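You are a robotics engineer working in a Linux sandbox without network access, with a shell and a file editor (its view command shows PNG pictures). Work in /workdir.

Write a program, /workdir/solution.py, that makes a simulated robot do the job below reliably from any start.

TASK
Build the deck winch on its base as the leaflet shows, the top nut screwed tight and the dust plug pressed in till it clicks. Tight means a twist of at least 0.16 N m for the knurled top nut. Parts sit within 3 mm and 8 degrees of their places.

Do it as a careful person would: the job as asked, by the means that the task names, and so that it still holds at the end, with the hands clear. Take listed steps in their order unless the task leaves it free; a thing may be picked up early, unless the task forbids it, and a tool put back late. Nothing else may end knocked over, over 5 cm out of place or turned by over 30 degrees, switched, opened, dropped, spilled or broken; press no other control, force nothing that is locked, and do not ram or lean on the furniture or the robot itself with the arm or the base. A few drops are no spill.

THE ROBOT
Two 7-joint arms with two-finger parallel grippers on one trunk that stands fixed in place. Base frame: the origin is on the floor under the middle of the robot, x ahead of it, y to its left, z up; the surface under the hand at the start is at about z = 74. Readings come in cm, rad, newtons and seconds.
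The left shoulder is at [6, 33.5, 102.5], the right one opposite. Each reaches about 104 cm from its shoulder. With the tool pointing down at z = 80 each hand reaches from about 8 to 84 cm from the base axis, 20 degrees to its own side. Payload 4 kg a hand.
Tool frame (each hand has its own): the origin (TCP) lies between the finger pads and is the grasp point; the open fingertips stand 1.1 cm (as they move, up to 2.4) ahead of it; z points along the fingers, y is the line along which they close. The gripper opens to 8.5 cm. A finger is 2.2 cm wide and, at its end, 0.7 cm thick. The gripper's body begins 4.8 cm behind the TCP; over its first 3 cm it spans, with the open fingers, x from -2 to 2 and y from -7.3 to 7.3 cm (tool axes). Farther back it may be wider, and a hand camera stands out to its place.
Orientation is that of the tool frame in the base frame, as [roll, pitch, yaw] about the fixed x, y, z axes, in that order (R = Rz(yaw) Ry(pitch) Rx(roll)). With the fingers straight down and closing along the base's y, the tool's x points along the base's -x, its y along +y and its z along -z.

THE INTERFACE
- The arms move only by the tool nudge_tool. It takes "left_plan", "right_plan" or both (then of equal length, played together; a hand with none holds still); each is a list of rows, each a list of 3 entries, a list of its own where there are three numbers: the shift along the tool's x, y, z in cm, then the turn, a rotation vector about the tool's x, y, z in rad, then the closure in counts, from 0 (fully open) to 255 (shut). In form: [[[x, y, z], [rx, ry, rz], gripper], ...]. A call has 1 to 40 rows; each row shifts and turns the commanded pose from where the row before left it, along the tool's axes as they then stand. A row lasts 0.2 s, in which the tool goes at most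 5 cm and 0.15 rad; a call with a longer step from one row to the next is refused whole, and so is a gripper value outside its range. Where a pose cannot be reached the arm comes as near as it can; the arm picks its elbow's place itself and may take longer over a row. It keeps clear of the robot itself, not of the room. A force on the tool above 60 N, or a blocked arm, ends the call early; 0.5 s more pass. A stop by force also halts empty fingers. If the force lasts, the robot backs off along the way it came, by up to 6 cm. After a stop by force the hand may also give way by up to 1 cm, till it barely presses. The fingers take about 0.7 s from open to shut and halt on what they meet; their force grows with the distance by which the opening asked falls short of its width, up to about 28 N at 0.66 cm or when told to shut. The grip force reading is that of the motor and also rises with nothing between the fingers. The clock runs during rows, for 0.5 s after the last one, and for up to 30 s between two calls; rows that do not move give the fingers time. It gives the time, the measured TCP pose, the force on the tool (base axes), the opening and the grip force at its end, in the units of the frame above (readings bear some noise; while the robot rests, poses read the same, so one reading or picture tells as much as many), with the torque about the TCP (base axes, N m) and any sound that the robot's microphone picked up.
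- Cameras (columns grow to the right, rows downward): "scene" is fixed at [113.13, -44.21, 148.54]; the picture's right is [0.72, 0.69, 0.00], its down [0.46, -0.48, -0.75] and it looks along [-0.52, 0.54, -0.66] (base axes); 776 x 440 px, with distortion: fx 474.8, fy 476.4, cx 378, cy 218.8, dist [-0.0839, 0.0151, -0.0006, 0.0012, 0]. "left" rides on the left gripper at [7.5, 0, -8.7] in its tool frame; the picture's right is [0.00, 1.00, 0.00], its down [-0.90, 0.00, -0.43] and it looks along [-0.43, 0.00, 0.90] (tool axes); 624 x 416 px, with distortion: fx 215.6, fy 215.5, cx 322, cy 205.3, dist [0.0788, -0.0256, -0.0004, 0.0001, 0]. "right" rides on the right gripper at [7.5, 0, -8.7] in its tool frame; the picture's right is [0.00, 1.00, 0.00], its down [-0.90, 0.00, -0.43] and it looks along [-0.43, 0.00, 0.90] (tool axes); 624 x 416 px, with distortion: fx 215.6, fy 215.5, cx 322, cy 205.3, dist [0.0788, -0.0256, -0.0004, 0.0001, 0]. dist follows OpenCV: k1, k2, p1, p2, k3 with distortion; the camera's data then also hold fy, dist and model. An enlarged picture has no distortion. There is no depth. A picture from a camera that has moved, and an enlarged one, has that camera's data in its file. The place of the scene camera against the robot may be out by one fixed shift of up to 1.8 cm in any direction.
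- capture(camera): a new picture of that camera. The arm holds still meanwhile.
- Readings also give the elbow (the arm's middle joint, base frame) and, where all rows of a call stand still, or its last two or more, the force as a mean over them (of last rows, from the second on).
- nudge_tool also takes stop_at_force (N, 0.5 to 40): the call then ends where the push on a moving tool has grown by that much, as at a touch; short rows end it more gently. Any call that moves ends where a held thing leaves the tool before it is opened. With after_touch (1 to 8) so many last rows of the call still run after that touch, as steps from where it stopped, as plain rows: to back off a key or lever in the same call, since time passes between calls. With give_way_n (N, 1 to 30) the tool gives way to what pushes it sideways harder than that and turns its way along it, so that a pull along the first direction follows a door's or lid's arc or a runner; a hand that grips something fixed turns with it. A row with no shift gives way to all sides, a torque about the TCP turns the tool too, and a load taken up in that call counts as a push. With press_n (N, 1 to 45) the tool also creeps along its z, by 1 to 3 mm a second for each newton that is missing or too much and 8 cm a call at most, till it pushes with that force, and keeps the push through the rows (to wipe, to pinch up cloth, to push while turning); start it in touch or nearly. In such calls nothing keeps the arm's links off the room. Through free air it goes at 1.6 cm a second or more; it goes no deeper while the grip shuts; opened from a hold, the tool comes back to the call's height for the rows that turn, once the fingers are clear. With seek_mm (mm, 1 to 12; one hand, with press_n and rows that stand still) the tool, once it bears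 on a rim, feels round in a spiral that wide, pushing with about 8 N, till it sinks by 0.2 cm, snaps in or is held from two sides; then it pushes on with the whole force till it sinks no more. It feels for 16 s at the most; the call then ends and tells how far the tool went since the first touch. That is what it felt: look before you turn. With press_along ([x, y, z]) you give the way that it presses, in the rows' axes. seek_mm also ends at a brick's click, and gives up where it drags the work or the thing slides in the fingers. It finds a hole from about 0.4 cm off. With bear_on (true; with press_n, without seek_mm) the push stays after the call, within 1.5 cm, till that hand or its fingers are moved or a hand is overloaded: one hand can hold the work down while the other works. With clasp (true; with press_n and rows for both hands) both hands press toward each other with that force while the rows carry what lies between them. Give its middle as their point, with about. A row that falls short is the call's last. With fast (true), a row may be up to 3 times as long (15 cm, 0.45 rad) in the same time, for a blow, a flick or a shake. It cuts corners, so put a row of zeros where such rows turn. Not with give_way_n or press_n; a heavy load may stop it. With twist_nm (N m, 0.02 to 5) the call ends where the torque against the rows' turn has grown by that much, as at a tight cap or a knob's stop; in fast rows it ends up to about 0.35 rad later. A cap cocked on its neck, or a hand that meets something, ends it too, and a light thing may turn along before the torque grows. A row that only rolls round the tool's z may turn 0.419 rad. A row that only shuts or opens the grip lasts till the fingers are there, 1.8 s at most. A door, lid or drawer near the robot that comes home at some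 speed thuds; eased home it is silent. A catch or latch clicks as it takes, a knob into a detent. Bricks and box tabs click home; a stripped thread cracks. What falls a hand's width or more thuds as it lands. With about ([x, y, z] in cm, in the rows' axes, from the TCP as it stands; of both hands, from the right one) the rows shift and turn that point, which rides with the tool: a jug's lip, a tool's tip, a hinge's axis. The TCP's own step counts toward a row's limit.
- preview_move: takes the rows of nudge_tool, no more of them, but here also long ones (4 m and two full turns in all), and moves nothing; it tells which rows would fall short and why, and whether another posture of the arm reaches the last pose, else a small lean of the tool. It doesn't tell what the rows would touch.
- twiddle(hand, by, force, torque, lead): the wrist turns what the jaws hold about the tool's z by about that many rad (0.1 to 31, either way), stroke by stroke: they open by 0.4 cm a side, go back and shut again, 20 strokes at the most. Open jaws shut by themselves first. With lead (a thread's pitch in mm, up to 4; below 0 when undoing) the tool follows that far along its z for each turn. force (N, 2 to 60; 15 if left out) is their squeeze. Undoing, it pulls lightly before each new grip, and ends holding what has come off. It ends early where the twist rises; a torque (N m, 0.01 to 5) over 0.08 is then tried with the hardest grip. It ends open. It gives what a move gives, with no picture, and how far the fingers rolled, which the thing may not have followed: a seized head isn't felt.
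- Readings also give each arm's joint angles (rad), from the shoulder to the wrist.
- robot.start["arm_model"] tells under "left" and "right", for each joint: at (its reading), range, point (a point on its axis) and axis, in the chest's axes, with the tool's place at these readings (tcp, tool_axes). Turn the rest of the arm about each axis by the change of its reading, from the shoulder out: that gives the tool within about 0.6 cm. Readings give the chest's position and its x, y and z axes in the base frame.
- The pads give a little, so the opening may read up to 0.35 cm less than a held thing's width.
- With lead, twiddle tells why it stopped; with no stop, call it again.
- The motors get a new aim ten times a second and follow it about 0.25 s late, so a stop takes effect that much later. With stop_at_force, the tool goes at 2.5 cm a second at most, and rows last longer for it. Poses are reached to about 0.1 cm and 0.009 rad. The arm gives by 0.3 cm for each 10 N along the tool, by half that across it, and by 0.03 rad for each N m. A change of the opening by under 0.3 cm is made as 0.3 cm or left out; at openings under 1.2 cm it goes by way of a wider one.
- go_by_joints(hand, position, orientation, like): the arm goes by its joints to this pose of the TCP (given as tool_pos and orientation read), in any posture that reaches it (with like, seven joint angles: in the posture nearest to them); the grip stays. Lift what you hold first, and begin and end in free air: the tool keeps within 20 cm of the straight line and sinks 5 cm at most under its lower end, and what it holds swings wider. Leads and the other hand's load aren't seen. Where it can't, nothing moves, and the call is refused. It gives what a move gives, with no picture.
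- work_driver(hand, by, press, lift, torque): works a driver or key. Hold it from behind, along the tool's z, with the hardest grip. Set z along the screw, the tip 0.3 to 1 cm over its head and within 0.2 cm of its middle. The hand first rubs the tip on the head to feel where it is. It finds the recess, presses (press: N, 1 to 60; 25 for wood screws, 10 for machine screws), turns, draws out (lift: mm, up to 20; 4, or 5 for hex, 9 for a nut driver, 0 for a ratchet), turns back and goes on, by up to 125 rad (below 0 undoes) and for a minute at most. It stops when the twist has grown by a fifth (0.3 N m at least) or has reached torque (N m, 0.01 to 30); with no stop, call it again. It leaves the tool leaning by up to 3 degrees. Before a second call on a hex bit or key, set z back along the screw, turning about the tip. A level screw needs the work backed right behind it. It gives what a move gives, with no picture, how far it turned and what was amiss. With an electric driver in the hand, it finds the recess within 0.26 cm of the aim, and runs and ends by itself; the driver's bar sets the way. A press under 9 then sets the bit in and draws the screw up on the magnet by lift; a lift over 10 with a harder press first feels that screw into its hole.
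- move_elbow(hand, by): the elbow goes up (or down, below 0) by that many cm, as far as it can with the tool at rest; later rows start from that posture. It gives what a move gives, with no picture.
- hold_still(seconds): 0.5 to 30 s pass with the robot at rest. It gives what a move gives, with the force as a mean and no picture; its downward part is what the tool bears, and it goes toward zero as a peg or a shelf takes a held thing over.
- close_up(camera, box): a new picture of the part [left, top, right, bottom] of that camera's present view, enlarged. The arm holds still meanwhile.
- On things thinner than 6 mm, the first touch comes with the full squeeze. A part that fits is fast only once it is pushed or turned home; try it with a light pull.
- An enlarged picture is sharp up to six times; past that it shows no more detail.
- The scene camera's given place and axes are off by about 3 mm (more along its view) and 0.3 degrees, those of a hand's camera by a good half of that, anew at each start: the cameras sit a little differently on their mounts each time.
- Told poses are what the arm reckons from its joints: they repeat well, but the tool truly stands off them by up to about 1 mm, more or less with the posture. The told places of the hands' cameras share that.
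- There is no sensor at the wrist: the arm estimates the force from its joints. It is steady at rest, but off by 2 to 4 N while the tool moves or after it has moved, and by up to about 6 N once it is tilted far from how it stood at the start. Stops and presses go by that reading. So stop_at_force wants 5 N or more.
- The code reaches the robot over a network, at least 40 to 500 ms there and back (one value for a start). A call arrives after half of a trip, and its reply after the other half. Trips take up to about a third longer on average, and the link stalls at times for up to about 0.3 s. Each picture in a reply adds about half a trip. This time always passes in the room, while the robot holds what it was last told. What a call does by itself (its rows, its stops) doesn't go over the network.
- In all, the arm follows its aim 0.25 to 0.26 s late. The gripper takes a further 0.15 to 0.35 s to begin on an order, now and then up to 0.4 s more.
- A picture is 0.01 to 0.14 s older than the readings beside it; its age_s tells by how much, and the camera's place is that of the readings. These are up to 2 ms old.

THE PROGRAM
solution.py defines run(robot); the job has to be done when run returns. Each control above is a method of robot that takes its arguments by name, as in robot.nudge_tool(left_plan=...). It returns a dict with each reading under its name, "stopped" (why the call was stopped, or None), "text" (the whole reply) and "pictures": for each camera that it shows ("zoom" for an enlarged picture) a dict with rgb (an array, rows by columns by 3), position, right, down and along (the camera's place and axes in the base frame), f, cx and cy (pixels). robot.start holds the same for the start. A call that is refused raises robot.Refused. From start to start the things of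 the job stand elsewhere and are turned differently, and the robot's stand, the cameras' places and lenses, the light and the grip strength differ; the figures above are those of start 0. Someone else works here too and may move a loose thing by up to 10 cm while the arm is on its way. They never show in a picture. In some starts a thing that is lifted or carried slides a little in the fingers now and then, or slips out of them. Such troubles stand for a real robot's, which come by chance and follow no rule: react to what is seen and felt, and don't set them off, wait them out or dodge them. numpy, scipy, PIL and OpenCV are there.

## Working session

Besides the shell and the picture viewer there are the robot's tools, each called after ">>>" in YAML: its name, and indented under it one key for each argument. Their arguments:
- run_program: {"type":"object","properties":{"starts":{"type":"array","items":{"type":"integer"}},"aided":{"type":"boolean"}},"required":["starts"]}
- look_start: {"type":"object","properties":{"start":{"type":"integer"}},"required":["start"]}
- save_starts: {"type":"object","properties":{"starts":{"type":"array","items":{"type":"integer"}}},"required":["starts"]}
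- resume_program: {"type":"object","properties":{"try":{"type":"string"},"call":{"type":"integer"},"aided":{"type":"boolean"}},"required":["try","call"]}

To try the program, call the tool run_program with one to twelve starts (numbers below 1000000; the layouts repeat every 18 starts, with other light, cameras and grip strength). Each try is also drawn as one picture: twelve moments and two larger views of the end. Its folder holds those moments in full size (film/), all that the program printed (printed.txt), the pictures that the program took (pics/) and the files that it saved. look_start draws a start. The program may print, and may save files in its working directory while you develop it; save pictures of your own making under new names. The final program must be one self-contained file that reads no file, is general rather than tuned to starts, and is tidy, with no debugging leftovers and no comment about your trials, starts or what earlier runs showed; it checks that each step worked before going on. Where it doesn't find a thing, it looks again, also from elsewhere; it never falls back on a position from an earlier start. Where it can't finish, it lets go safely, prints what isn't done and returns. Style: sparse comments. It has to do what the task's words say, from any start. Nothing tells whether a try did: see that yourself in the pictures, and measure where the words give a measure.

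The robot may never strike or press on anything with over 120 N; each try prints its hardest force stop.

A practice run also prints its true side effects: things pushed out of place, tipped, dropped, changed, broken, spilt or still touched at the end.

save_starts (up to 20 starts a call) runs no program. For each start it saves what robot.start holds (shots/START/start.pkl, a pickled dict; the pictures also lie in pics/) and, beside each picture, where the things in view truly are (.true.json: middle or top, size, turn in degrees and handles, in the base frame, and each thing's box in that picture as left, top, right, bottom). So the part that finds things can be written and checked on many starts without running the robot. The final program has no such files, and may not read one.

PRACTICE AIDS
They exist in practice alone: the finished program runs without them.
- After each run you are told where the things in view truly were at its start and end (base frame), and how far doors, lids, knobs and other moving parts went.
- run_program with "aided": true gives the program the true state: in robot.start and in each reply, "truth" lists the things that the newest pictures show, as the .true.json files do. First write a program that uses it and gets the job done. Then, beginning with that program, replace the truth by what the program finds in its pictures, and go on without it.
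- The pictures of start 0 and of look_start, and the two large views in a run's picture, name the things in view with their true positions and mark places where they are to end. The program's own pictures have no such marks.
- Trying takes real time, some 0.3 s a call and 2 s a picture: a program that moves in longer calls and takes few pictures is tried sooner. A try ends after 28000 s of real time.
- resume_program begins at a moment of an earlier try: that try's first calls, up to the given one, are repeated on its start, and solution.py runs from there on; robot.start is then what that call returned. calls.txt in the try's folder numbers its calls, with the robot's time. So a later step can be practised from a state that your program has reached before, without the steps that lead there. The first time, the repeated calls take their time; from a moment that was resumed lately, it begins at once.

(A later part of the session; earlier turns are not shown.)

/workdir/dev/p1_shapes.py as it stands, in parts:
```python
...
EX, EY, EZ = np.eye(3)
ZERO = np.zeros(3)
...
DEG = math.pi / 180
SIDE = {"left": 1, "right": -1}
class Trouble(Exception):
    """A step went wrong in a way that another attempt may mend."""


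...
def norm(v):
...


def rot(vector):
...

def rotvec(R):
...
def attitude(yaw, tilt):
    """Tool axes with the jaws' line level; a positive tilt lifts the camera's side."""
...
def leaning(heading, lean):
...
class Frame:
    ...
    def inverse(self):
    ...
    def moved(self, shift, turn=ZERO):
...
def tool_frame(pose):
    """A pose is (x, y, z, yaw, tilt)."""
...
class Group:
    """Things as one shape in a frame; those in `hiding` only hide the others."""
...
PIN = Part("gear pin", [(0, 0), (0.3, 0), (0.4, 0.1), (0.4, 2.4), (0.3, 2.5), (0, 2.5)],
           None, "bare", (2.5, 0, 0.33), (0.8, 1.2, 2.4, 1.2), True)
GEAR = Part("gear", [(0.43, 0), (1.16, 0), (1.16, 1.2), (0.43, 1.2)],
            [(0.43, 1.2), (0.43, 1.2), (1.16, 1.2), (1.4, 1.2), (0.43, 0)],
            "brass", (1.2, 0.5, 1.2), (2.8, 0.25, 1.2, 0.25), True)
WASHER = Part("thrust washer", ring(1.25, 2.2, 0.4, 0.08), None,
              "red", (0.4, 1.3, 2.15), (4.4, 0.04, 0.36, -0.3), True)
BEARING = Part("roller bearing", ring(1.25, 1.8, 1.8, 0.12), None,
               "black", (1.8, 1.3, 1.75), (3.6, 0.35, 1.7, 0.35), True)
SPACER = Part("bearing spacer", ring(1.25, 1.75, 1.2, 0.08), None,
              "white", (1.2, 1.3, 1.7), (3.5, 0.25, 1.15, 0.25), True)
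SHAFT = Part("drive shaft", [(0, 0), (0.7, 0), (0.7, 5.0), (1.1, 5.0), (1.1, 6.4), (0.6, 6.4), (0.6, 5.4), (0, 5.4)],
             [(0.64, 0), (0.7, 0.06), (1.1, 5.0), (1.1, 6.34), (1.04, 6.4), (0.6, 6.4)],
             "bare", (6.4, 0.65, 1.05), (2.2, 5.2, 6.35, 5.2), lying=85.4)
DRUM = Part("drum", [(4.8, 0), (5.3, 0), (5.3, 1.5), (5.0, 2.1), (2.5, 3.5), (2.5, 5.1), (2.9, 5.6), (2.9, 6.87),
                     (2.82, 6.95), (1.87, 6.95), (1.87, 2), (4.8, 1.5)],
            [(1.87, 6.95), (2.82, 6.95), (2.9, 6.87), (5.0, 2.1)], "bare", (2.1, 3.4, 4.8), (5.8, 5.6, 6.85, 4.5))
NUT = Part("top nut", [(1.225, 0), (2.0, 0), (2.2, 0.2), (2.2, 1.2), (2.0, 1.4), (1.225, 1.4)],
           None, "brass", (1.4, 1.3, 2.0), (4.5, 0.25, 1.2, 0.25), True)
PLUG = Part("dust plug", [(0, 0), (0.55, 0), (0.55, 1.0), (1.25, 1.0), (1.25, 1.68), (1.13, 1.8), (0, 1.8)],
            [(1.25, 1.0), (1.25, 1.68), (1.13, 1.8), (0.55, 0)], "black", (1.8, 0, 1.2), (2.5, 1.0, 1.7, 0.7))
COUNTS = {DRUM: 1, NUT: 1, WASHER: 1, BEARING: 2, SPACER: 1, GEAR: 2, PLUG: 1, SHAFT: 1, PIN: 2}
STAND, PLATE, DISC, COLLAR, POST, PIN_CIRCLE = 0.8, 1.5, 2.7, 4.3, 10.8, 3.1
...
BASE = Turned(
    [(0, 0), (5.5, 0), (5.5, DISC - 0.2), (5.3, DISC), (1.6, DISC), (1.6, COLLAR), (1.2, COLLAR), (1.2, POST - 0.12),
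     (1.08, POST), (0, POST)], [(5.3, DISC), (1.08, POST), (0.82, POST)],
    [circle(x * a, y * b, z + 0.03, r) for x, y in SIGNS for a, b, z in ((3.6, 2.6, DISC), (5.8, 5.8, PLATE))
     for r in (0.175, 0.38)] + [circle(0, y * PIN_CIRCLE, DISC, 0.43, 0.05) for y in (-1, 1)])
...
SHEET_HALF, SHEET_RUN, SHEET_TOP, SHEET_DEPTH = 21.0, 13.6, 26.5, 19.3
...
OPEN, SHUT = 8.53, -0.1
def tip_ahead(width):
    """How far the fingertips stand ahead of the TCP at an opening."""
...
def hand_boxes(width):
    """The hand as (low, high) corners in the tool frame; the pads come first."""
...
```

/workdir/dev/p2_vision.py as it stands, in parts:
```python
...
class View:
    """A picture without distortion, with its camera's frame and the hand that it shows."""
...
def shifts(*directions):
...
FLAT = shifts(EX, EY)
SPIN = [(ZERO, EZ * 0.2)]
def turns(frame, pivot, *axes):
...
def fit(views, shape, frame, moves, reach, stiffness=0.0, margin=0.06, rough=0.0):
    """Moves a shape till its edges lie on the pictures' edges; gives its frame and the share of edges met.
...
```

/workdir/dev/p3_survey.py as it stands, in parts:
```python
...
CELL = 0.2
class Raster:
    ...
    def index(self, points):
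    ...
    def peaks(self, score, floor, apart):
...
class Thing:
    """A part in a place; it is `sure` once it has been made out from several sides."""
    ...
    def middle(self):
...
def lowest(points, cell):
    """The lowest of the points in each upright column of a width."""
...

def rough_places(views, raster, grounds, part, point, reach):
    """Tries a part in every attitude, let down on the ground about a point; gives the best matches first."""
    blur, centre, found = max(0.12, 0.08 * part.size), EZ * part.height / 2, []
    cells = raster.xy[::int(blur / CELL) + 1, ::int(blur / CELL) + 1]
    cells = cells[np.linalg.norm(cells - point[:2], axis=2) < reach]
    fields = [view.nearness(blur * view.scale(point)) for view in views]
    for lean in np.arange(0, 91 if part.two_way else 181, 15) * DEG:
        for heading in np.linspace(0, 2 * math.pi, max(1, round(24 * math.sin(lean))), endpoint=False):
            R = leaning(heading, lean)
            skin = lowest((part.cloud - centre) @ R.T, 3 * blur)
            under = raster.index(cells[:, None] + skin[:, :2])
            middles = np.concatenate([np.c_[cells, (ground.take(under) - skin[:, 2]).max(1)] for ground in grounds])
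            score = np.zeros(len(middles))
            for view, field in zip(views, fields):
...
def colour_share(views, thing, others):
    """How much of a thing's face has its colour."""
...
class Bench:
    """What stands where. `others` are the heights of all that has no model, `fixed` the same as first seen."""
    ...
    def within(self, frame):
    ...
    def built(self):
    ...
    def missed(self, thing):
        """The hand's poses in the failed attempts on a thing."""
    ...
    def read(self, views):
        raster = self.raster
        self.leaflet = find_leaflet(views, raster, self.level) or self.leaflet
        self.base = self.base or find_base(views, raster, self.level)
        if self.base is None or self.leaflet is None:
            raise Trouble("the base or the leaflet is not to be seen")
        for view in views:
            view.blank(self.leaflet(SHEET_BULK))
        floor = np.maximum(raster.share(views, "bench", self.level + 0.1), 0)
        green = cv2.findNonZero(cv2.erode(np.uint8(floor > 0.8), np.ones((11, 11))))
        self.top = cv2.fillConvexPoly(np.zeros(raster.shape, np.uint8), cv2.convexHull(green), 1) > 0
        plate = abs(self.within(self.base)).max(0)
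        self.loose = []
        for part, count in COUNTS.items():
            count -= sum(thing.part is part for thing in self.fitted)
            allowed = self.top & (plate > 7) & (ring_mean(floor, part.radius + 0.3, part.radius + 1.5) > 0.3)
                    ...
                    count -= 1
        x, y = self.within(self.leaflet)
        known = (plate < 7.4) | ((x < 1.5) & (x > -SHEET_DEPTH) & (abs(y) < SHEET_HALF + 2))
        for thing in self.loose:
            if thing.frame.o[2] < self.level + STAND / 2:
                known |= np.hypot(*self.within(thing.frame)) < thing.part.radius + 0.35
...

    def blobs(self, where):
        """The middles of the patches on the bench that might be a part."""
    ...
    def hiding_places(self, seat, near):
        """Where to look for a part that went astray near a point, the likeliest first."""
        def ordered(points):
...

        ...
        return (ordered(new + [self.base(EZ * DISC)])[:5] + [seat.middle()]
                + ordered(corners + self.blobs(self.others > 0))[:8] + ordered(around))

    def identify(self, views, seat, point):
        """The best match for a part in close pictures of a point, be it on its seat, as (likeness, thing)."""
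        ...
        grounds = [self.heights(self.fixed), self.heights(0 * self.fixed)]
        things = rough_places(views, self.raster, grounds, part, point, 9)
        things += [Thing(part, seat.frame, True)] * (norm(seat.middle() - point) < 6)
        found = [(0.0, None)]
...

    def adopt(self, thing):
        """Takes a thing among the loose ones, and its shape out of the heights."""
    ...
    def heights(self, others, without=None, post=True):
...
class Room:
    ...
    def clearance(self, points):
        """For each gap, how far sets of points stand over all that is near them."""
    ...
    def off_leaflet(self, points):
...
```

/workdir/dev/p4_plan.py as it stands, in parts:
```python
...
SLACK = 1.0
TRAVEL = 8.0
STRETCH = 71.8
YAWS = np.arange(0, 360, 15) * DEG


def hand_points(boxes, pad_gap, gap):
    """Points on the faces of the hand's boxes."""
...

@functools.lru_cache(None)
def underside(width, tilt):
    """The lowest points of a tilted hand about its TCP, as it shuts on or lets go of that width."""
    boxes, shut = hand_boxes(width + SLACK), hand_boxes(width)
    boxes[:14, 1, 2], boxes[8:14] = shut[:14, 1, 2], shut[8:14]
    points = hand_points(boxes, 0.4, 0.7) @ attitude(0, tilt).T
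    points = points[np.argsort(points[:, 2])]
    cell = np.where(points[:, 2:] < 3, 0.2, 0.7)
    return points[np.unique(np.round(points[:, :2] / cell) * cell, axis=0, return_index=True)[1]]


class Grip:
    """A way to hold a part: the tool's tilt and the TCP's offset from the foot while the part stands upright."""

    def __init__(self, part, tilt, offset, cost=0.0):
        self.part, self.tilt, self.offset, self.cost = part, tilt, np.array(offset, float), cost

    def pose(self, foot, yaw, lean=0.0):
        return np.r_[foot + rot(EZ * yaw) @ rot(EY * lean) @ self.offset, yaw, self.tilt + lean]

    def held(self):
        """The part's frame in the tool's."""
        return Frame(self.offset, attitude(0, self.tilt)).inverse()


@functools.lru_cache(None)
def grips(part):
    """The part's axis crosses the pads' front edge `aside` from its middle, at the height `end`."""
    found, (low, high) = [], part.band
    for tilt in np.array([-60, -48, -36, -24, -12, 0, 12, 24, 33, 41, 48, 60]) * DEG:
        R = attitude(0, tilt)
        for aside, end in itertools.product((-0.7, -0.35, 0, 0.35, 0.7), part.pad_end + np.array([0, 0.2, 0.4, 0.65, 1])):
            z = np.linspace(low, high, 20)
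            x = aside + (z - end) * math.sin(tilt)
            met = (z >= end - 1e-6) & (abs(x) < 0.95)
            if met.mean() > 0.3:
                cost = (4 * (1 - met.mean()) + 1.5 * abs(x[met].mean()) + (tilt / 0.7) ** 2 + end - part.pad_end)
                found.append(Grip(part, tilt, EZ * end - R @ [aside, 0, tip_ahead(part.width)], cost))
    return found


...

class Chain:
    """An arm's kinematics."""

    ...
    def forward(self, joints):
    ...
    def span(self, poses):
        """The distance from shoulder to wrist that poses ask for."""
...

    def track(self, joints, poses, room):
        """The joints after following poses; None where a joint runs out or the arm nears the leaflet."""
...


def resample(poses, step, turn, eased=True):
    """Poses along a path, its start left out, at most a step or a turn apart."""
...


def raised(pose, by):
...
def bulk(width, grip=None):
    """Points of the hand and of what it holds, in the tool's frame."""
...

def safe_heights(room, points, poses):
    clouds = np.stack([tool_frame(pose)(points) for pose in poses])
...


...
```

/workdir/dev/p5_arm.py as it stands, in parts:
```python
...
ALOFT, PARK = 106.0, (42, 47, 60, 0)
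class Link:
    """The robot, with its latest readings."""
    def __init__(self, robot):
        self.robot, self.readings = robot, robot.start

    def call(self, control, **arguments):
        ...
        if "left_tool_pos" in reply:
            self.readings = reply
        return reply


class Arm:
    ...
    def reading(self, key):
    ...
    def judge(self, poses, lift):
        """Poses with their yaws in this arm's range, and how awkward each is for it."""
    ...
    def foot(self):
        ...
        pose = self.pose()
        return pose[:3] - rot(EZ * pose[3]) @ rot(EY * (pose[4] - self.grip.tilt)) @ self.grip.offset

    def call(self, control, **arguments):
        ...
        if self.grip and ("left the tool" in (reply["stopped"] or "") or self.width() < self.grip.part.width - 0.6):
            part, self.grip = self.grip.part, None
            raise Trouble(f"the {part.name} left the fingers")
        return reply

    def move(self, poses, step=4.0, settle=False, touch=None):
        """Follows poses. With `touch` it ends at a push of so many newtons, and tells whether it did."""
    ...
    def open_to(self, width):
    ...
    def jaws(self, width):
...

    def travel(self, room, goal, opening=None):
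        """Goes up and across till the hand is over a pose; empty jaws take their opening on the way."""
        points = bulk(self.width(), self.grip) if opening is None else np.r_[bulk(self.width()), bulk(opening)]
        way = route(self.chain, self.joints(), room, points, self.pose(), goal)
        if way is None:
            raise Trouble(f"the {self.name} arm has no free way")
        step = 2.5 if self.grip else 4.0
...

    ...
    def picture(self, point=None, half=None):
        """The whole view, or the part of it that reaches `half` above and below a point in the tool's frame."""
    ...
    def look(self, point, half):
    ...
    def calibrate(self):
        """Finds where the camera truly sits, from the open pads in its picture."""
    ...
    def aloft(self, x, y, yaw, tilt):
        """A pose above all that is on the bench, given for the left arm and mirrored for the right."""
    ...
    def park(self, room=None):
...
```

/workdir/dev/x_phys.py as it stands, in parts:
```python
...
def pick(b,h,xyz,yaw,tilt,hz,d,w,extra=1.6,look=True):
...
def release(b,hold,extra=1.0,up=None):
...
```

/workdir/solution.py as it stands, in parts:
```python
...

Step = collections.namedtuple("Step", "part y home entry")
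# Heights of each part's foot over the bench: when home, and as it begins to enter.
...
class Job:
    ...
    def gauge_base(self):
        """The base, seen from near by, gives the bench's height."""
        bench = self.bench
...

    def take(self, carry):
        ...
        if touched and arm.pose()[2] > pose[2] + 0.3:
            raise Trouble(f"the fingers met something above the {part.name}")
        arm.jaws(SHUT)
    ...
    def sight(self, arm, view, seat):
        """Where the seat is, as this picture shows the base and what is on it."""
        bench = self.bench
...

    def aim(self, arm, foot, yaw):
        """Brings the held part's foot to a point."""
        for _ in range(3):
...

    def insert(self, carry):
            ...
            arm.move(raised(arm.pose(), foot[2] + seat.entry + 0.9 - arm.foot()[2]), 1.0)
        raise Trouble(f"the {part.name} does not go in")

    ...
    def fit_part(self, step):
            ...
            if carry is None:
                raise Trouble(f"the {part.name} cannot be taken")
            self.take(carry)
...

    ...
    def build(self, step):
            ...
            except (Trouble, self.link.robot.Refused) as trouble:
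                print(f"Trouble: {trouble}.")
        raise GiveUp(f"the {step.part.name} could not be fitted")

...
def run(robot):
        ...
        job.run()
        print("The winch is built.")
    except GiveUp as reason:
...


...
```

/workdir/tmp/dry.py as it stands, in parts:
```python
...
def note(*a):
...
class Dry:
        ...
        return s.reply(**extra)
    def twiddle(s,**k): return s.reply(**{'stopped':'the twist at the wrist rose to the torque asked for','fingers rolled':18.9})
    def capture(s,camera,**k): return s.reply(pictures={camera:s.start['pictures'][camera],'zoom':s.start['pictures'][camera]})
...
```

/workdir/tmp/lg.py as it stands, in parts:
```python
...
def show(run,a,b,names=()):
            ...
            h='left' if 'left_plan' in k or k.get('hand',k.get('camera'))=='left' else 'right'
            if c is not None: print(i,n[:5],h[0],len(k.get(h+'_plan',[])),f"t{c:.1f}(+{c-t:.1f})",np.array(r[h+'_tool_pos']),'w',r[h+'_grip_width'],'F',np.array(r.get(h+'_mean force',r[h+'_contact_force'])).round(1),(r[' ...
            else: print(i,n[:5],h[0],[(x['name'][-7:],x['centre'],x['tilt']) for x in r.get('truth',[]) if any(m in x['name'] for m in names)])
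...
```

```bash
cd /workdir && python3 - <<'E'
def sub(f,a,b,n=1):
    s=open(f).read(); assert s.count(a)>=1,(f,a); assert n!=1 or s.count(a)==1,(f,a,s.count(a)); open(f,'w').write(s.replace(a,b))
def between(f,a,b,new):
    s=open(f).read(); i=s.index(a); j=s.index(b,i) if b else len(s); open(f,'w').write(s[:i]+new+s[j:])
f='dev/p3_survey.py'
sub(f,'''def rough_places(views, raster, grounds, part, point, reach):
    """Tries a part in every attitude, let down on the ground about a point; gives the best matches first."""
    blur, centre, found = max(0.12, 0.08 * part.size), EZ * part.height / 2, []
    cells = raster.xy[::int(blur / CELL) + 1, ::int(blur / CELL) + 1]
    cells = cells[np.linalg.norm(cells - point[:2], axis=2) < reach]
''','''def rough_places(views, raster, grounds, part, point, allowed):
    """Tries a part in every attitude, let down on the ground about a point; gives the best matches first."""
    blur, centre, found = max(0.12, 0.08 * part.size), EZ * part.height / 2, []
    every = (slice(None, None, int(blur / CELL) + 1),) * 2
    cells = raster.xy[every][allowed[every]]
''')
sub(f,'''        things = rough_places(views, self.raster, grounds, part, point, 9)
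''','''        allowed = self.top & (np.hypot(*self.within(Frame(point))) < 9)
        things = rough_places(views, self.raster, grounds, part, point, allowed) if allowed.sum() > 100 else []
''')
sub(f,'''        self.top = cv2.fillConvexPoly(np.zeros(raster.shape, np.uint8), cv2.convexHull(green), 1) > 0
''','''        x, y = self.within(self.leaflet)
        self.top = cv2.fillConvexPoly(np.zeros(raster.shape, np.uint8), cv2.convexHull(green), 1) > 0
        self.top &= (x > 0) | (x < -SHEET_DEPTH) | (abs(y) > SHEET_HALF)
''')
sub(f,'''        x, y = self.within(self.leaflet)
        known = (plate''','''        known = (plate''')
sub(f,"ordered(corners + self.blobs(self.others > 0))[:8]","ordered(corners + self.blobs(self.others > 0))[:12]")

f='dev/p4_plan.py'
sub(f,"TRAVEL = 8.0\n","TRAVEL, LOW = 8.0, 2.0\n")
sub(f,'''    points = points[np.argsort(points[:, 2])]
    cell = np.where(points[:, 2:] < 3, 0.2, 0.7)
    return points[np.unique(np.round(points[:, :2] / cell) * cell, axis=0, return_index=True)[1]]
''','''    return lowest(points, np.where(points[:, 2:] < 3, 0.2, 0.7))
''')
between(f,'''    def pose(self, foot, yaw, lean=0.0):''','''    def held(self):''','''    def pose(self, foot, yaw, lean=0.0):
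        return np.r_[foot + leaning(yaw, lean) @ self.offset, yaw, self.tilt + lean]

''')
between(f,'''@functools.lru_cache(None)
def grips(part):''','''class Chain:''','''@functools.lru_cache(None)
def grips(part):
    """From above, the part's axis crosses the pads' front edge `aside` from its middle, at the height `end`.

    The grips from the side and from below serve to turn a fallen part.
    """
    found, (low, high), tip = [], part.band, tip_ahead(part.width)
    for tilt in np.array([-60, -48, -36, -24, -12, 0, 12, 24, 33, 41, 48, 60]) * DEG:
        for aside, up in itertools.product((-0.7, -0.35, 0, 0.35, 0.7), (0, 0.2, 0.4, 0.55, 0.7, 1)):
            end, z = part.pad_end + up, np.linspace(low, high, 20)
            x = aside + (z - end) * math.sin(tilt)
            met = (z >= end - 1e-6) & (abs(x) < 0.95)
            corner = end + aside * math.sin(tilt) - 1.1 * abs(math.sin(tilt))
            if met.mean() > 0.3 and corner > -0.4:
                cost = 4 * (1 - met.mean()) + 1.5 * abs(x[met].mean()) + up
                found.append(Grip(part, tilt, EZ * end - attitude(0, tilt) @ [aside, 0, tip], cost))
    for tilt in np.array([-135, -120, -105, -90, -75, 75, 90, 105, 120, 135]) * DEG:
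        for aside, depth in itertools.product((-0.8, -0.4, 0, 0.4, 0.8), (0.2, 0.3, 0.5, 0.9)):
            offset = EZ * (low + high) / 2 - attitude(0, tilt) @ [aside, 0, tip - depth]
            found.append(Grip(part, tilt, offset, 4 + 2 * abs(aside) - 3 * depth))
    return found


def stances(thing):
    """A thing's place as (foot, yaws of the jaws, lean, cost), in each way that it can be read."""
    part, foot, axis, found = thing.part, thing.frame.o, thing.frame.R[:, 2], []
    ends = [(foot, axis), (foot + axis * part.height, -axis)]
    for foot, axis in [end for end in ends if end[1][2] > -0.5] if part.two_way else ends[:1]:
        if abs(axis[2]) > math.cos(PLUMB):
            found += [(foot, YAWS, lean, 0) for lean in ([0] if axis[2] > 0 else [-math.pi, math.pi])]
            continue
        for off, back in itertools.product((-50, -25, -8, 0, 8, 25, 50, 90), (0, 180)):
            yaw = math.atan2(axis[1], axis[0]) + (off + back) * DEG
            x, y, z = rot(-EZ * yaw) @ axis
            if abs(y) < 0.18:
                centred = foot + rot(EZ * yaw) @ EY * y * np.mean(part.band)
                found.append((centred, np.array([yaw]), math.atan2(x, z), 25 * abs(y)))
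    return found


def free_poses(room, grip, places):
    """The poses of a grip at a place in which the hand touches nothing else, and what each costs."""
    poses, costs = np.zeros((0, 5)), np.zeros(0)
    for foot, yaws, lean, cost in places:
        tilt = grip.tilt + lean
        if abs(tilt) > 65 * DEG:
            continue
        offset = rot(EY * lean) @ grip.offset
        x, y, z = np.r_[[offset], underside(grip.part.width, round(tilt, 2)) + offset].T
        c, s = np.cos(yaws)[:, None], np.sin(yaws)[:, None]
        points = np.stack([c * x - s * y, s * x + c * y, 0 * c + z], 2) + foot
        gaps = (room.clearance(points[:, 1:]) > np.array([[0.06], [0.12], [0.16], [0.16]])).sum(0)
        poses = np.r_[poses, np.c_[points[:, 0], yaws, 0 * yaws + tilt][gaps > 0]]
        costs = np.r_[costs, np.array([0, 3.0, 1.0, 0.3, 0])[gaps[gaps > 0]] + tilt ** 2 + cost]
    return poses, costs


''')
sub(f,"STRETCH = 71.8\n","STRETCH = 71.8\nPLUMB = 4 * DEG\n")
between(f,'''    def track(self, joints, poses, room):''','''def resample(''','''    def leeway(self, joints, room):
        """How far each joint is from its ends, and the arm from the leaflet, as shares of what is wanted."""
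        points = self.forward(joints)[1]
        links = np.concatenate([np.linspace(points[a], points[b], 8) for a, b in ((1, 3), (3, 5), (5, 6))])
        return np.r_[np.minimum(joints - self.low, self.high - joints) / 0.1, room.off_leaflet(links) / 7]

    def track(self, joints, poses, room):
        """The joints after following poses; None where that leaves the arm too little leeway."""
        least = np.minimum(self.leeway(joints, room) - 0.1, 1)
        for pose in resample(poses, 3.0, 0.15, False):
            goal = tool_frame(pose)
            for _ in range(2):
                tool, points, axes = self.forward(joints)
                J = np.r_[np.cross(axes, tool.o - points).T / 100, axes.T]
                miss = np.r_[(goal.o - tool.o) / 100, rotvec(goal.R @ tool.R.T)]
                joints = joints + J.T @ np.linalg.solve(J @ J.T + 1e-6 * np.eye(6), miss)
            if (self.leeway(joints, room) < least).any():
                return None
        return joints


''')
between(f,'''def safe_heights(''',None,'''def safe_heights(room, points, poses, floor=TRAVEL):
    clouds = np.stack([tool_frame(pose)(points) for pose in poses])
    clear = np.minimum(room.clearance(clouds)[-1] - 1.0, clouds[..., 2].min(1) - room.level - floor)
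    return poses[:, 2] - clear


def arch(room, points, corners, low):
    """Poses along a path at heights that clear all: without a dip, or low, so that a part cannot fall far."""
    poses = np.r_[corners[:1], resample(corners, 2.0, 0.15, False)]
    z, i = safe_heights(room, points, poses, LOW if low else TRAVEL), 0
    z[[0, -1]] = np.maximum(z[[0, -1]], corners[[0, -1], 2])
    if low:
        z = (z - 2.5 * np.maximum(abs(np.arange(len(z))[:, None] - np.arange(len(z))) - 1, 0)).max(1)
    while not low and i < len(z) - 1:
        k = i + 1 + np.argmax((z[i + 1:] - z[i]) / np.arange(1, len(z) - i))
        z[i:k + 1], i = np.linspace(z[i], z[k], k + 1 - i), k
    poses[:, 2] = z
    return poses


def route(chain, joints, room, points, start, goal, low=False, tries=40):
    """A way up from one pose, across and down to another, as (the poses across, the joints at the goal)."""
    chance, ways = np.random.default_rng(0), []
    for attempt in range(tries):
        via = start + (goal - start) * np.clip(chance.uniform(-0.2, 1.2, 5), 0, 1)[[0, 0, 0, 3, 4]]
        via += chance.normal(size=5) * [6, 6, 0, 0, 0.25] * (attempt > tries / 4)
        poses = arch(room, points, np.array([start, via, goal] if attempt else [start, goal]), low)
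        climb = poses[:, 2].max() - max(poses[0, 2], poses[-1, 2])
        if chain.span(np.r_[poses, [goal]]).max() < max(STRETCH, min(chain.span(start) + 1, STRETCH + 1.4)):
            ways.append((len(poses) + climb + low * (poses[:, 2] - start[2]).sum() / 4, attempt, poses))
        if attempt == tries - 1 or (attempt == 0 and climb < (2 if low else 7)):
            for _, _, poses in sorted(ways)[:8]:
                end = chain.track(joints, np.r_[[start], poses, [goal]], room)
                if end is not None:
                    return poses, end
            ways = []
    return route(chain, joints, room, points, start, goal) if low else None


class Seat(Thing):
    """Where a part is to go, and how much higher it stands as it begins to enter."""

    def __init__(self, part, frame, entry=0.0):
        super().__init__(part, frame)
        self.entry = entry

    def holds(self, thing):
        upright = thing.frame.R[2, 2]
        return norm(thing.middle() - self.middle()) < 0.45 and max(upright, -upright * self.part.two_way) > 0.98


Carry = collections.namedtuple("Carry", "cost arm thing grip pick seat put")


def behind_post(bench, seat, yaws):
    """Whether the post would hide a seat beside it from the hand's camera."""
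    x, y, _ = seat.frame.o - bench.base.o
    return (1 < math.hypot(x, y) < 5) & (np.cos(yaws - math.atan2(y, x)) > 0.75)


def carries(arms, bench, thing, seat):
    """Ways to take a thing to a seat, the best first."""
    found, room, here, there = [], bench.room(thing), stances(thing), stances(seat)
    # A ring's own width keeps the fingers off the post that it goes down.
    seat_room = bench.room(thing, post=False) if seat.entry and thing.part in (WASHER, BEARING, SPACER) else room
    for grip in grips(thing.part):
        picks, pick_costs = free_poses(room, grip, here)
        puts, put_costs = free_poses(seat_room, grip, there if len(picks) else [])
        put_costs += 8 * behind_post(bench, seat, puts[:, 3])
        for pose in bench.missed(thing):
            pick_costs += 5 * (np.cos(2 * (picks[:, 3] - pose[3])) > 0.7) / (1 + 3 * abs(picks[:, 4] - pose[4]))
        for arm in arms if len(puts) else ():
            (a, a_cost), (b, b_cost) = arm.judge(picks, TRAVEL), arm.judge(puts, max(seat.entry + 1.5, 4))
            cost = ((pick_costs + a_cost + 0.15 * abs(a[:, 3] - arm.pose()[3]))[:, None] + put_costs + b_cost
                    + 0.3 * abs(a[:, 3:4] - b[:, 3]) + grip.cost + 0.3 * arm.parked)
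            for i in np.argsort(cost.min(1))[:4]:
                j = cost[i].argmin()
                if cost[i, j] < 100:
                    found.append(Carry(cost[i, j], arm, thing, grip, a[i], seat, b[j]))
    return sorted(found, key=lambda carry: carry.cost)


def best_carry(arms, bench, thing, seat):
    """The best of those ways that the arm can follow."""
    failed, whole, room, width = [], bench.room(), bench.room(thing), thing.part.width
    for carry in carries(arms, bench, thing, seat):
        arm, key = carry.arm, np.r_[carry.arm.side, carry.pick[3:], carry.put[3]]
        if len(failed) < 12 and all(norm(key - other) > 0.4 for other in failed):
            there = route(arm.chain, arm.joints(), whole, bulk(width + SLACK), arm.pose(), carry.pick)
            if there and route(arm.chain, there[1], room, bulk(width, carry.grip), carry.pick, carry.put):
                return carry
            failed.append(key)
    return None


def free_seats(arms, bench, thing, lying):
    """Bare places on the bench, those first that lie well for the arms, the thing and the base."""
    raster, part = bench.raster, thing.part
    bare = np.uint8(bench.room(thing).heights[0].reshape(raster.shape) < bench.level + 0.1)
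    free = cv2.distanceTransform(bare, cv2.DIST_L2, 5) * CELL - (part.size if lying else part.radius)
    spans = np.sort([np.linalg.norm(raster.xy - arm.chain.shoulder[:2], axis=2) for arm in arms], 0)
    ways = sum(np.linalg.norm(raster.xy - point[:2], axis=2) for point in (thing.frame.o, bench.base.o))
    score = 50 + np.minimum(free, 6) - 0.06 * ways - 0.3 * abs(spans[0] - 52) - 0.1 * np.maximum(spans[-1] - 68, 0)
    for xy, _ in itertools.islice(raster.peaks(score * (free > 2.5), 1, 8), 4 if lying else 8):
        for R in [leaning(heading, part.lying) for heading in YAWS[::6]] if lying else [np.eye(3)]:
            foot = np.r_[xy - R[:2, 2] * part.height / 2, bench.level - (part.cloud @ R[2]).min()]
            yield Seat(part, Frame(foot, R))


def first_carry(arms, bench, things, seat):
    """Straight to the seat if any of the things can go so; else to a place from which it can go on."""
    direct = [carry for carry in (best_carry(arms, bench, thing, seat) for thing in things) if carry]
    if direct:
        return min(direct, key=lambda carry: carry.cost)
    for lying, thing in itertools.product((False, True), things):
        found, place = [], thing.frame
        for stop in free_seats(arms, bench, thing, lying):
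            first = best_carry(arms, bench, thing, stop)
            onward = Seat(thing.part, Frame(np.r_[stop.frame.o[:2], bench.level])) if lying else seat
            thing.frame = stop.frame
            second = first and best_carry(arms, bench, thing, onward)
            thing.frame = place
            found += [(first.cost + second.cost, first)] if second else []
            if len(found) == 3:
                break
        if found:
            return min(found, key=lambda pair: pair[0])[1]
    return None
''')

f='dev/p5_arm.py'
sub(f,'''        self.robot, self.readings = robot, robot.start
''','''        self.robot, self.readings, self.clicked = robot, robot.start, False
''')
sub(f,'''            self.readings = reply
''','''            self.readings = reply
        self.clicked |= any(word in str(reply.get("heard")) for word in ("snap", "click"))
''')
sub(f,'''        return pose[:3] - rot(EZ * pose[3]) @ rot(EY * (pose[4] - self.grip.tilt)) @ self.grip.offset''','''        return pose[:3] - leaning(pose[3], pose[4] - self.grip.tilt) @ self.grip.offset''')
sub(f,'''            part, self.grip = self.grip.part, None
            raise Trouble(f"the {part.name} left the fingers")''','''            raise Trouble(f"the {self.release().name} left the fingers")''')
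sub(f,'''    def travel(self, room, goal, opening=None):''','''    def release(self):
        part, self.grip = self.grip.part, None
        self.jaws(part.width + SLACK)
        return part

    def lift(self, by, step=1.0, **how):
        return self.move(raised(self.pose(), by), step, **how)

    def travel(self, room, goal, opening=None):''')
sub(f,'''        way = route(self.chain, self.joints(), room, points, self.pose(), goal)
        if way is None:
''','''        way = route(self.chain, self.joints(), room, points, self.pose(), goal, low=self.grip is not None)
        if way is None:
            self.lift(np.clip(ALOFT - self.pose()[2], 0, 3))
''')
E
cat > dev/p6_job.py <<'E'


# ---------------------------------------------------------------- the job

Step = collections.namedtuple("Step", "part y home entry")
# Heights of each part's foot over the bench: when it rests in its place, and as it begins to enter.
STEPS = [Step(PIN, PIN_CIRCLE, 1.8, DISC), Step(PIN, -PIN_CIRCLE, 1.8, DISC),
         Step(GEAR, PIN_CIRCLE, DISC, 4.3), Step(GEAR, -PIN_CIRCLE, DISC, 4.3),
         Step(WASHER, 0, COLLAR, POST), Step(BEARING, 0, 4.7, POST), Step(SPACER, 0, 6.5, POST),
         Step(BEARING, 0, 7.7, POST), Step(SHAFT, 0, 5.8, POST), Step(DRUM, 0, 2.8, 12.2),
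         Step(NUT, 0, 10.5, 12.2), Step(PLUG, 0, 11.45, 12.2)]
NUT_TRAVEL, NUT_PITCH, NUT_TORQUE = 0.6, 2, 0.3
TOUCH = 8
PATIENCE = 14
CLEAR, FAINT = 0.45, 0.25
HUNT = [ZERO, ZERO] + [rot(EZ * angle * DEG) @ EX * 0.17 for angle in (0, 180, 120, 300, 240, 60)]
OVERVIEWS = np.array([(45.5, 37, 25, 0), (45.5, 12, 0, 0), (63, 12, 180, 25), (63, 37, 180, 25)])
ELSEWHERE = np.array([(0, 0, 0, 0), (2, -4, 0, 0), (-2, 4, 0, 0)])


class Job:
    def __init__(self, robot):
        self.link, self.bench = Link(robot), Bench()
        self.arms = [Arm(self.link, name) for name in SIDE]
        self.busy, self.mishap = self.arms[0], None
        self.surveys, self.rolled, self.done = 0, 0.0, 0

    def use(self, arm):
        for other in self.arms:
            if other is not arm:
                other.park(self.bench.room())
        self.busy = arm

    def clear_hands(self):
        for arm in self.arms:
            if arm.grip:
                self.put_aside(arm)
        for arm in self.arms:
            arm.park(None if self.bench.others is None else self.bench.room())

    # -- looking

    def survey(self):
        self.clear_hands()
        views, places = [], OVERVIEWS + ELSEWHERE[self.surveys % len(ELSEWHERE)]
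        self.surveys += 1
        for arm in self.arms:
            shots = []
            arm.open_to(OPEN)
            for place in places:
                arm.move(arm.aloft(*place), settle=True)
                if arm.calibration < 0.58:
                    arm.calibrate()
                shots += [(picture, arm.frame()) for picture in (arm.picture(), arm.picture([0, 0, 40], 20))]
            arm.park()
            views += [View(picture, tool @ arm.mount, tool) for picture, tool in shots]
        self.bench.read(views)
        note("survey", [(t.part.name, t.frame.o.round(1).tolist()) for t in self.bench.loose])

    def inspect(self, point, half, seen=()):
        """A close picture of a point, from above or from another side than those seen; None if out of reach."""
        room, found = self.bench.room(), []
        for arm, yaw, tilt in itertools.product(self.arms, YAWS[::2], np.array([-5, 12, 25, 45]) * DEG):
            pose = np.r_[point - attitude(yaw, tilt) @ arm.mount([0, 0, 20]), yaw, tilt]
            rise = max(safe_heights(room, bulk(OPEN), pose[None])[0] - pose[2], 0)
            (pose,), (cost,) = arm.judge(raised(pose, rise)[None], 0)
            sameness = sum(max(1 - norm(tool_frame(pose)(arm.mount.o) - view.camera.o) / 18, 0) for view in seen)
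            found.append((cost + 0.3 * rise + 3 * abs(tilt - 25 * DEG) * (not seen) + 8 * sameness + arm.parked
                          + 0.2 * abs(pose[3] - arm.pose()[3]), arm, pose))
        for cost, arm, pose in sorted(found, key=lambda option: option[0])[:12]:
            if cost < 100 and route(arm.chain, arm.joints(), room, bulk(OPEN), arm.pose(), pose):
                self.use(arm)
                arm.travel(room, pose, OPEN)
                return arm.look(point, half)
        return None

    def gauge_base(self):
        """The base, seen from near by, gives the bench's height."""
        bench = self.bench
        view = self.inspect(bench.base(EZ * DISC), 7.5)
        frame, support = max((fit([view] if view else [], BASE, bench.base.moved(EZ * z), FLAT + SPIN + shifts(EZ), 0.5)
                              for z in (-0.3, 0, 0.3)), key=lambda found: found[1])
        note("gauge", frame.o, rotvec(frame.R), support)
        if support < 0.3:
            bench.base = None
            raise Trouble("the base is not where it seemed to be")
        for thing in bench.loose:
            thing.frame = thing.frame.moved(EZ * (frame.o[2] - bench.level))
        bench.base, bench.level = frame, frame.o[2]

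    def seek(self, seat, places):
        """Looks at places, each from three sides, till it has made out the part that belongs on a seat."""
        best, done = (0.0, None), []
        for point in places:
            if best[0] < CLEAR and all(norm(point - other) > 5 for other in done):
                done.append(point)
                views = []
                for _ in range(3):
                    views += filter(None, [self.inspect(point, 8, views)])
                if len(views) > 1:
                    best = max(best, self.bench.identify(views, seat, point), key=lambda pair: pair[0])
        if best[0] < FAINT:
            raise Trouble(f"the {seat.part.name} is not to be seen", weight=1 + len(done) // 3)
        return best[1]

    def approach(self, carry):
        """Brings the hand over a thing and looks; gives the pose to take it in, or None if it looks otherwise."""
        arm, thing, part = carry.arm, carry.thing, carry.thing.part
        self.use(arm)
        arm.travel(self.bench.room(), carry.pick, part.width + SLACK)
        view, shape = arm.look(thing.middle(), part.size + 2.5), Group(thing.frame, [thing], self.bench.built())
        frame, support = fit([view], shape, thing.frame, FLAT, 0.7)
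        tipped = fit([view], shape, frame, FLAT + turns(frame, frame(EZ * part.height), EX, EY), 0.1, 20.0, rough=0.05)[0]
        note(" look", frame.o - thing.frame.o, norm(rotvec(tipped.R @ frame.R.T)) / DEG, support)
        if support < 0.2 or not thing.sure and (support < 0.33 or norm(rotvec(tipped.R @ frame.R.T)) > PLUMB):
            return None
        pose, thing.frame = carry.pick + np.r_[frame.o - thing.frame.o, 0, 0], frame
        return pose

    def regauge(self, arm):
        """Looks at the held part and measures how it sits in the fingers; gives the picture."""
        part, tool = arm.grip.part, arm.frame()
        frame = tool @ arm.grip.held()
        view = arm.look(frame(EZ * part.height / 3), max(3.4, part.radius + 1.2, part.height / 1.5))
        pinch, (x, y, z) = frame(EZ * np.mean(part.band)), frame.R.T
        moves, stiffness, tries = shifts(x, y, z) + turns(frame, pinch, y), np.array([0, 0, 1500, 1500.0]), []
        for slide, lean in itertools.product((0, -0.8, -0.4, 0.4), (0, -0.14, 0.14)):
            start = frame.moved(z * slide + np.cross(y * lean, frame.o - pinch), y * lean)
            found, support = fit([view], part, start, moves, 0.8 if tries else 0.35, stiffness, margin=-0.02)
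            tries.append((support - 0.06 * bool(tries) - 0.1 * abs(slide) - 0.2 * abs(lean), found))
        tries.append(fit([view], part, frame, moves, 0.8, stiffness, margin=-0.02)[::-1])
        support, found = max(tries[:-1] + [(tries[-1][0] - 0.05, tries[-1][1])], key=lambda pair: pair[0])
        lean = rotvec(frame.R.T @ found.R)[1]
        note(" hold", frame.inverse()(found.o), lean / DEG, support, tries[0][0])
        if support > 0.2:
            if abs(lean) < 2.5 * DEG:
                start = Frame(found(EZ * np.mean(part.band)) - z * np.mean(part.band), frame.R)
                found, lean = fit([view], part, start, moves[:3], 0.2, stiffness[:3], margin=-0.02)[0], 0
            tilt = arm.grip.tilt - lean
            arm.grip = Grip(part, tilt, -attitude(0, tilt) @ tool.inverse()(found.o))
        return view

    def sight(self, arm, view, seat):
        """Where the seat is, as this picture shows the base and what is on it."""
        base, held = self.bench.base, Thing(arm.grip.part, arm.frame() @ arm.grip.held())
        frame, support = fit([view], Group(base, self.bench.built(), [held]), base, FLAT + shifts(EZ), 0.3,
                             np.array([0, 0, 1500.0]))
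        note(" base", frame.o - base.o, support)
        return seat.frame.o + (frame.o - base.o) * (support > 0.25)

    def shows(self, arm, thing):
        """Whether the hand's camera shows a thing in its place."""
        view = arm.look(thing.middle(), max(3.4, thing.part.radius + 1.2))
        others = [other for other in self.bench.built() if other is not thing]
        frame, support = fit([view], Group(thing.frame, [thing], others), thing.frame, FLAT + shifts(EZ), 0.3)
        note(" check", frame.o - thing.frame.o, support, colour_share([view], thing, others))
        return support > 0.2 and norm(frame.o - thing.frame.o) < 0.27

    # -- handling

    def take(self, carry, pose):
        arm, thing, part = carry.arm, carry.thing, carry.thing.part
        if norm((pose - arm.pose())[:2]) > 0.3:
            arm.move(np.r_[pose[:2], arm.pose()[2], pose[3:]], 1.0)
        hand = tool_frame(pose)(hand_points(hand_boxes(part.width)[:2], 0.4, 0.4))
        depth, gap = thing.points()[:, 2].max() - hand[:, 2].min(), self.bench.room(thing).clearance(hand)[0]
        arm.move(raised(pose, max(depth, 0) + 0.8), 2.5)
        # A thin thing is taken with the fingertips on the ground.
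        touched = arm.move(raised(pose, -(gap + 0.3) * (depth + gap < 0.95)), 0.5, settle=True, touch=TOUCH)
        note(" down", arm.pose() - pose, touched, arm.reading("contact_force"), "depth", depth, "gap", gap)
        self.bench.misses.append((thing, pose))
        if touched and arm.pose()[2] > pose[2] + 0.3:
            raise Trouble(f"the fingers met something above the {part.name}")
        arm.jaws(SHUT)
        note(" shut", arm.width(), arm.pose() - pose, arm.reading("contact_force"))
        lean = pose[4] - carry.grip.tilt
        offset = carry.grip.offset + (arm.pose() - pose)[:3] @ leaning(pose[3], lean) * [1, 0, 1]
        arm.grip = Grip(part, arm.pose()[4] - lean, offset)
        if not -0.45 < arm.width() - part.width < 0.25 or arm.lift(1.5, 0.5, touch=18):
            arm.release()
            raise Trouble(f"the jaws did not get the {part.name}")
        self.bench.misses.pop()
        self.bench.loose.remove(thing)

    def aim(self, arm, foot, yaw):
        """Brings the held part's foot to a point."""
        for _ in range(3):
            arm.move(arm.grip.pose(foot, yaw), 1.0, settle=True)
            if norm((arm.foot() - foot)[:2]) < 0.05:
                break

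    def insert(self, carry):
        arm, seat, part, yaw = carry.arm, carry.seat, carry.thing.part, carry.put[3]
        hover = seat.frame.o + EZ * (seat.entry + 0.9)
        # A seat beside the post is approached from outside.
        arm.travel(self.bench.room(), arm.grip.pose(hover + (hover - self.bench.base.o) * [1, 1, 0], yaw))
        if norm((arm.foot() - hover)[:2]) > 1:
            arm.move(arm.grip.pose(np.r_[hover[:2], arm.foot()[2]], yaw), 1.0)
        for attempt, aside in enumerate(HUNT):
            arm.move(arm.grip.pose(hover, yaw), 2.0, settle=True)
            foot = self.sight(arm, self.regauge(arm), seat)
            self.aim(arm, foot + aside + EZ * (seat.entry + 0.6), yaw)
            touched = arm.lift(foot[2] - arm.foot()[2] - 0.3, 0.4, settle=True, touch=TOUCH + 3 * bool(attempt))
            above = arm.foot()[2] - foot[2]
            note(" sink", arm.foot() - foot, touched, arm.reading("contact_force"), arm.width())
            if above < min(seat.entry - 0.3, 1.0):
                return
            if 0.35 < abs(above - seat.entry) < 1.0:
                # It stands on the rim, which tells how low it hangs in the fingers.
                arm.grip = Grip(part, arm.grip.tilt, arm.grip.offset + EZ * (above - seat.entry))
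            arm.lift(hover[2] - arm.foot()[2])
        raise Trouble(f"the {part.name} does not go in")

    def set_down(self, arm, grip, pose):
        """Puts the held part where a grip would hold it in a pose."""
        place, lean = tool_frame(pose) @ grip.held(), pose[4] - grip.tilt
        arm.travel(self.bench.room(), pose)
        arm.move(arm.grip.pose(place.o + EZ * 1.8, pose[3], lean), 2.0, settle=True)
        self.regauge(arm)
        arm.move(arm.grip.pose(place.o + EZ * 1.0, pose[3], lean), 1.0)
        arm.lift(-1.25, 0.3, settle=True, touch=TOUCH - 2)
        note(" set down", arm.foot() - place.o, arm.reading("contact_force"))
        thing = Thing(grip.part, Frame(np.r_[arm.foot()[:2], place.o[2]], place.R))
        self.let_go(arm)
        self.bench.loose.append(thing)

    def put_aside(self, arm):
        """Puts what the hand holds on a bare place, or at the last on what is under it."""
        room, grip = self.bench.room(), arm.grip
        thing, points = Thing(grip.part, Frame(arm.foot())), bulk(arm.width(), grip)
        for seat in itertools.chain(*(free_seats([arm], self.bench, thing, lying) for lying in (False, True))):
            poses, costs = free_poses(room, grip, stances(Thing(grip.part, seat.frame.moved(EZ * 0.4))))
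            poses, awkward = arm.judge(raised(poses, -0.4), TRAVEL)
            for pose in poses[np.argsort(costs + awkward + 0.3 * abs(poses[:, 3] - arm.pose()[3]))[:3]]:
                if route(arm.chain, arm.joints(), room, points, arm.pose(), pose):
                    return self.set_down(arm, grip, pose)
        arm.lift(self.bench.level - arm.foot()[2], 0.4, touch=TOUCH)
        self.let_go(arm)

    def let_go(self, arm):
        arm.release()
        arm.lift(2.0, 0.7, settle=True)

    def fit_part(self, step):
        bench, part = self.bench, step.part
        seat = Seat(part, Frame(bench.base([0, step.y, step.home])), step.entry - step.home)
        self.link.clicked = False
        while sum(thing.part is part for thing in bench.loose + bench.fitted) < COUNTS[part]:
            thing = self.seek(seat, bench.hiding_places(seat, bench.base.o if self.mishap is None else self.mishap))
            if seat.holds(thing):
                return bench.fitted.append(seat)
            bench.adopt(thing)
        carry = self.pick_for(seat)
        self.insert(carry)
        if part is PLUG:
            self.press(carry.arm)
        self.let_go(carry.arm)
        if not self.shows(carry.arm, seat) and not seat.holds(self.seek(seat, [seat.middle()])):
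            raise Trouble(f"the {part.name} is not in its place")
        bench.fitted.append(seat)

    def pick_for(self, seat):
        """Takes a part in a grip that suits its seat, by way of other places where it has to."""
        bench, part = self.bench, seat.part
        for _ in range(8):
            things = [thing for thing in bench.loose if thing.part is part]
            on_base = [thing for thing in things if abs(bench.base.inverse()(thing.middle())[:2]).max() < 7]
            carry = first_carry(self.arms, bench, on_base or things, seat)
            if carry is None:
                raise Trouble(f"the {part.name} cannot be taken", weight=3)
            note("take", part.name, carry.arm.name, carry.thing.middle(), "cost", carry.cost, "grip", carry.grip.offset, carry.grip.tilt / DEG, "pick", carry.pick[3:] / DEG, "put", carry.put[:3], carry.put[3:] / DEG, "direct" * (carry.seat is seat))
            pose = self.approach(carry)
            if pose is None:
                bench.loose.remove(carry.thing)
                bench.misses.append((carry.thing, carry.pick))
                bench.adopt(self.seek(seat, [carry.thing.middle()]))
                continue
            self.take(carry, pose)
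            if carry.seat is seat:
                return carry
            self.set_down(carry.arm, carry.grip, carry.put)
        raise Trouble(f"the {part.name} does not come to hand")

    def reach_over(self, thing, height, opening):
        """Brings a hand upright over a fitted thing, the fingertips a little above a height on it."""
        room, grip, found = self.bench.room(), Grip(thing.part, 0.0, EZ * (height + tip_ahead(opening))), []
        for arm in self.arms:
            poses, costs = arm.judge(np.array([grip.pose(thing.frame.o, yaw) for yaw in YAWS]), 2.0)
            costs += 0.5 * abs(poses[:, 3] - arm.mid_yaw) + 0.3 * abs(poses[:, 3] - arm.pose()[3]) + arm.parked
            found += [(cost, arm, pose) for cost, pose in zip(costs, poses)]
        for _, arm, pose in sorted(found, key=lambda option: option[0])[:20]:
            if route(arm.chain, arm.joints(), room, bulk(opening), arm.pose(), pose):
                self.use(arm)
                arm.travel(room, pose, opening)
                arm.move(raised(pose, 1.5), 1.0, settle=True)
                return arm, pose
        raise Trouble(f"the {thing.part.name} is out of reach")

    def tighten(self, nut):
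        arm, pose = self.reach_over(nut, 0.3 - min(self.rolled * NUT_PITCH / 20 / math.pi, NUT_TRAVEL), NUT.width + SLACK)
        arm.move(pose, 0.5, settle=True, touch=TOUCH)
        for _ in range(5):
            reply = arm.call("twiddle", hand=arm.name, by=12.0, force=25, torque=NUT_TORQUE, lead=NUT_PITCH)
            self.rolled += reply["fingers rolled"]
            tight = "torque asked" in (reply["stopped"] or "")
            note(" twiddle", self.rolled, reply["stopped"], arm.pose(), reply.get("heard"))
            if tight:
                break
        arm.open_to(arm.width())
        arm.lift(2.0, 0.7, settle=True)
        down = Thing(NUT, nut.frame.moved(-EZ * NUT_TRAVEL))
        if not tight or not (self.shows(arm, down) or self.rolled * NUT_PITCH / 20 / math.pi > 0.8 * NUT_TRAVEL):
            raise Trouble("the top nut is not down tight", weight=3)
        nut.frame = down.frame

    def press(self, arm):
        for force in (16, 24, 32):
            if not self.link.clicked:
                arm.lift(-3.0, 0.2, settle=True, touch=force)
                note(" press", arm.pose(), arm.reading("contact_force"), self.link.readings.get("heard"))

    def push_home(self, plug):
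        """Presses with the shut fingertips on a plug that has not clicked yet."""
        arm, _ = self.reach_over(plug, PLUG.height, 0.0)
        self.press(arm)
        arm.lift(2.0, 0.7, settle=True)
        if not self.link.clicked:
            raise Trouble("the dust plug did not click", weight=5)

    # -- the whole

    def persist(self, action, *arguments):
        """Does something; after each trouble it clears the hands, surveys the bench anew and tries again."""
        patience = PATIENCE
        while patience > 0:
            try:
                if patience < PATIENCE or not self.surveys:
                    self.survey()
                return action(*arguments)
            except (Trouble, self.link.robot.Refused) as trouble:
                note("TROUBLE", trouble, self.busy.pose())
                print(f"Trouble: {trouble}.")
                patience -= getattr(trouble, "weight", 1)
                if self.mishap is None or "to be seen" not in str(trouble):
                    self.mishap = self.busy.pose()[:3]
        raise GiveUp

    def build(self):
        self.persist(self.gauge_base)
        for step in STEPS:
            self.persist(self.fit_part, step)
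            if step.part is NUT:
                self.persist(self.tighten, self.bench.fitted[-1])
            if step.part is PLUG and not self.link.clicked:
                self.persist(self.push_home, self.bench.fitted[-1])
            self.done += 1

    def withdraw(self):
        for _ in range(4):
            try:
                return self.clear_hands()
            except (Trouble, self.link.robot.Refused) as trouble:
                print(f"Trouble: {trouble}.")


def run(robot):
    job = Job(robot)
    try:
        job.build()
        print("The winch is built.")
    except GiveUp:
        print(f"Gave up. Not done: {', '.join(step.part.name for step in STEPS[job.done:])}.")
    finally:
        job.withdraw()
E
python3 - <<'E'
s=open('/workdir/dev/p1_shapes.py').read()
s=s.replace('''    """A step went wrong in a way that another attempt may mend."""
''','''    """A step went wrong in a way that another attempt may mend; the weight is what it takes of the patience."""

    def __init__(self, what, weight=1):
        super().__init__(what)
        self.weight = weight
''')
open('/workdir/dev/p1_shapes.py','w').write(s)
E
python3 tmp/lg.py 022_start3 200 210 | cut -c1-150
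```

```text
200 nudge r 3 t387.8(+1.3) [ 64.82 -41.93  83.7 ] w 6.88 F [-0.2 -0.2  1.2]   
201 nudge r 10 t390.4(+2.6) [ 64.8  -41.87  80.54] w 6.88 F [0.6 0.7 2.4]   
202 nudge r 1 t392.1(+1.7) [ 64.82 -41.9   80.56] w 5.74 F [0.5 1.  2.6]   
203 nudge r 6 t393.9(+1.8) [ 64.81 -41.86  82.02] w 5.74 F [-0.1  0.7 -2.8]   
204 nudge r 5 t395.5(+1.6) [ 64.83 -41.89  88.53] w 5.74 F [ 0.7 -1.6 -2.8]   
205 nudge r 18 t399.6(+4.1) [ 61.87 -12.14  91.87] w 5.74 F [ 0.  -1.2 -2.3]   
206 nudge r 6 t401.4(+1.8) [ 61.96 -11.99  93.69] w 5.74 F [ 0.3 -1.  -2.4]   
207 close r []
208 nudge r 6 t403.5(+2.1) [ 61.82 -12.06  93.37] w 5.74 F [ 1.3 -0.1 -3.2]   
209 nudge r 6 t405.3(+1.8) [ 61.88 -12.14  93.43] w 5.74 F [ 0.9  0.7 -3.6]   
210 nudge r 29 t411.4(+6.1) [ 61.94 -12.13  83.36] w 5.74 F [-1.8 -0.7  4.9] stopped in row 28 (right hand): the force   
```

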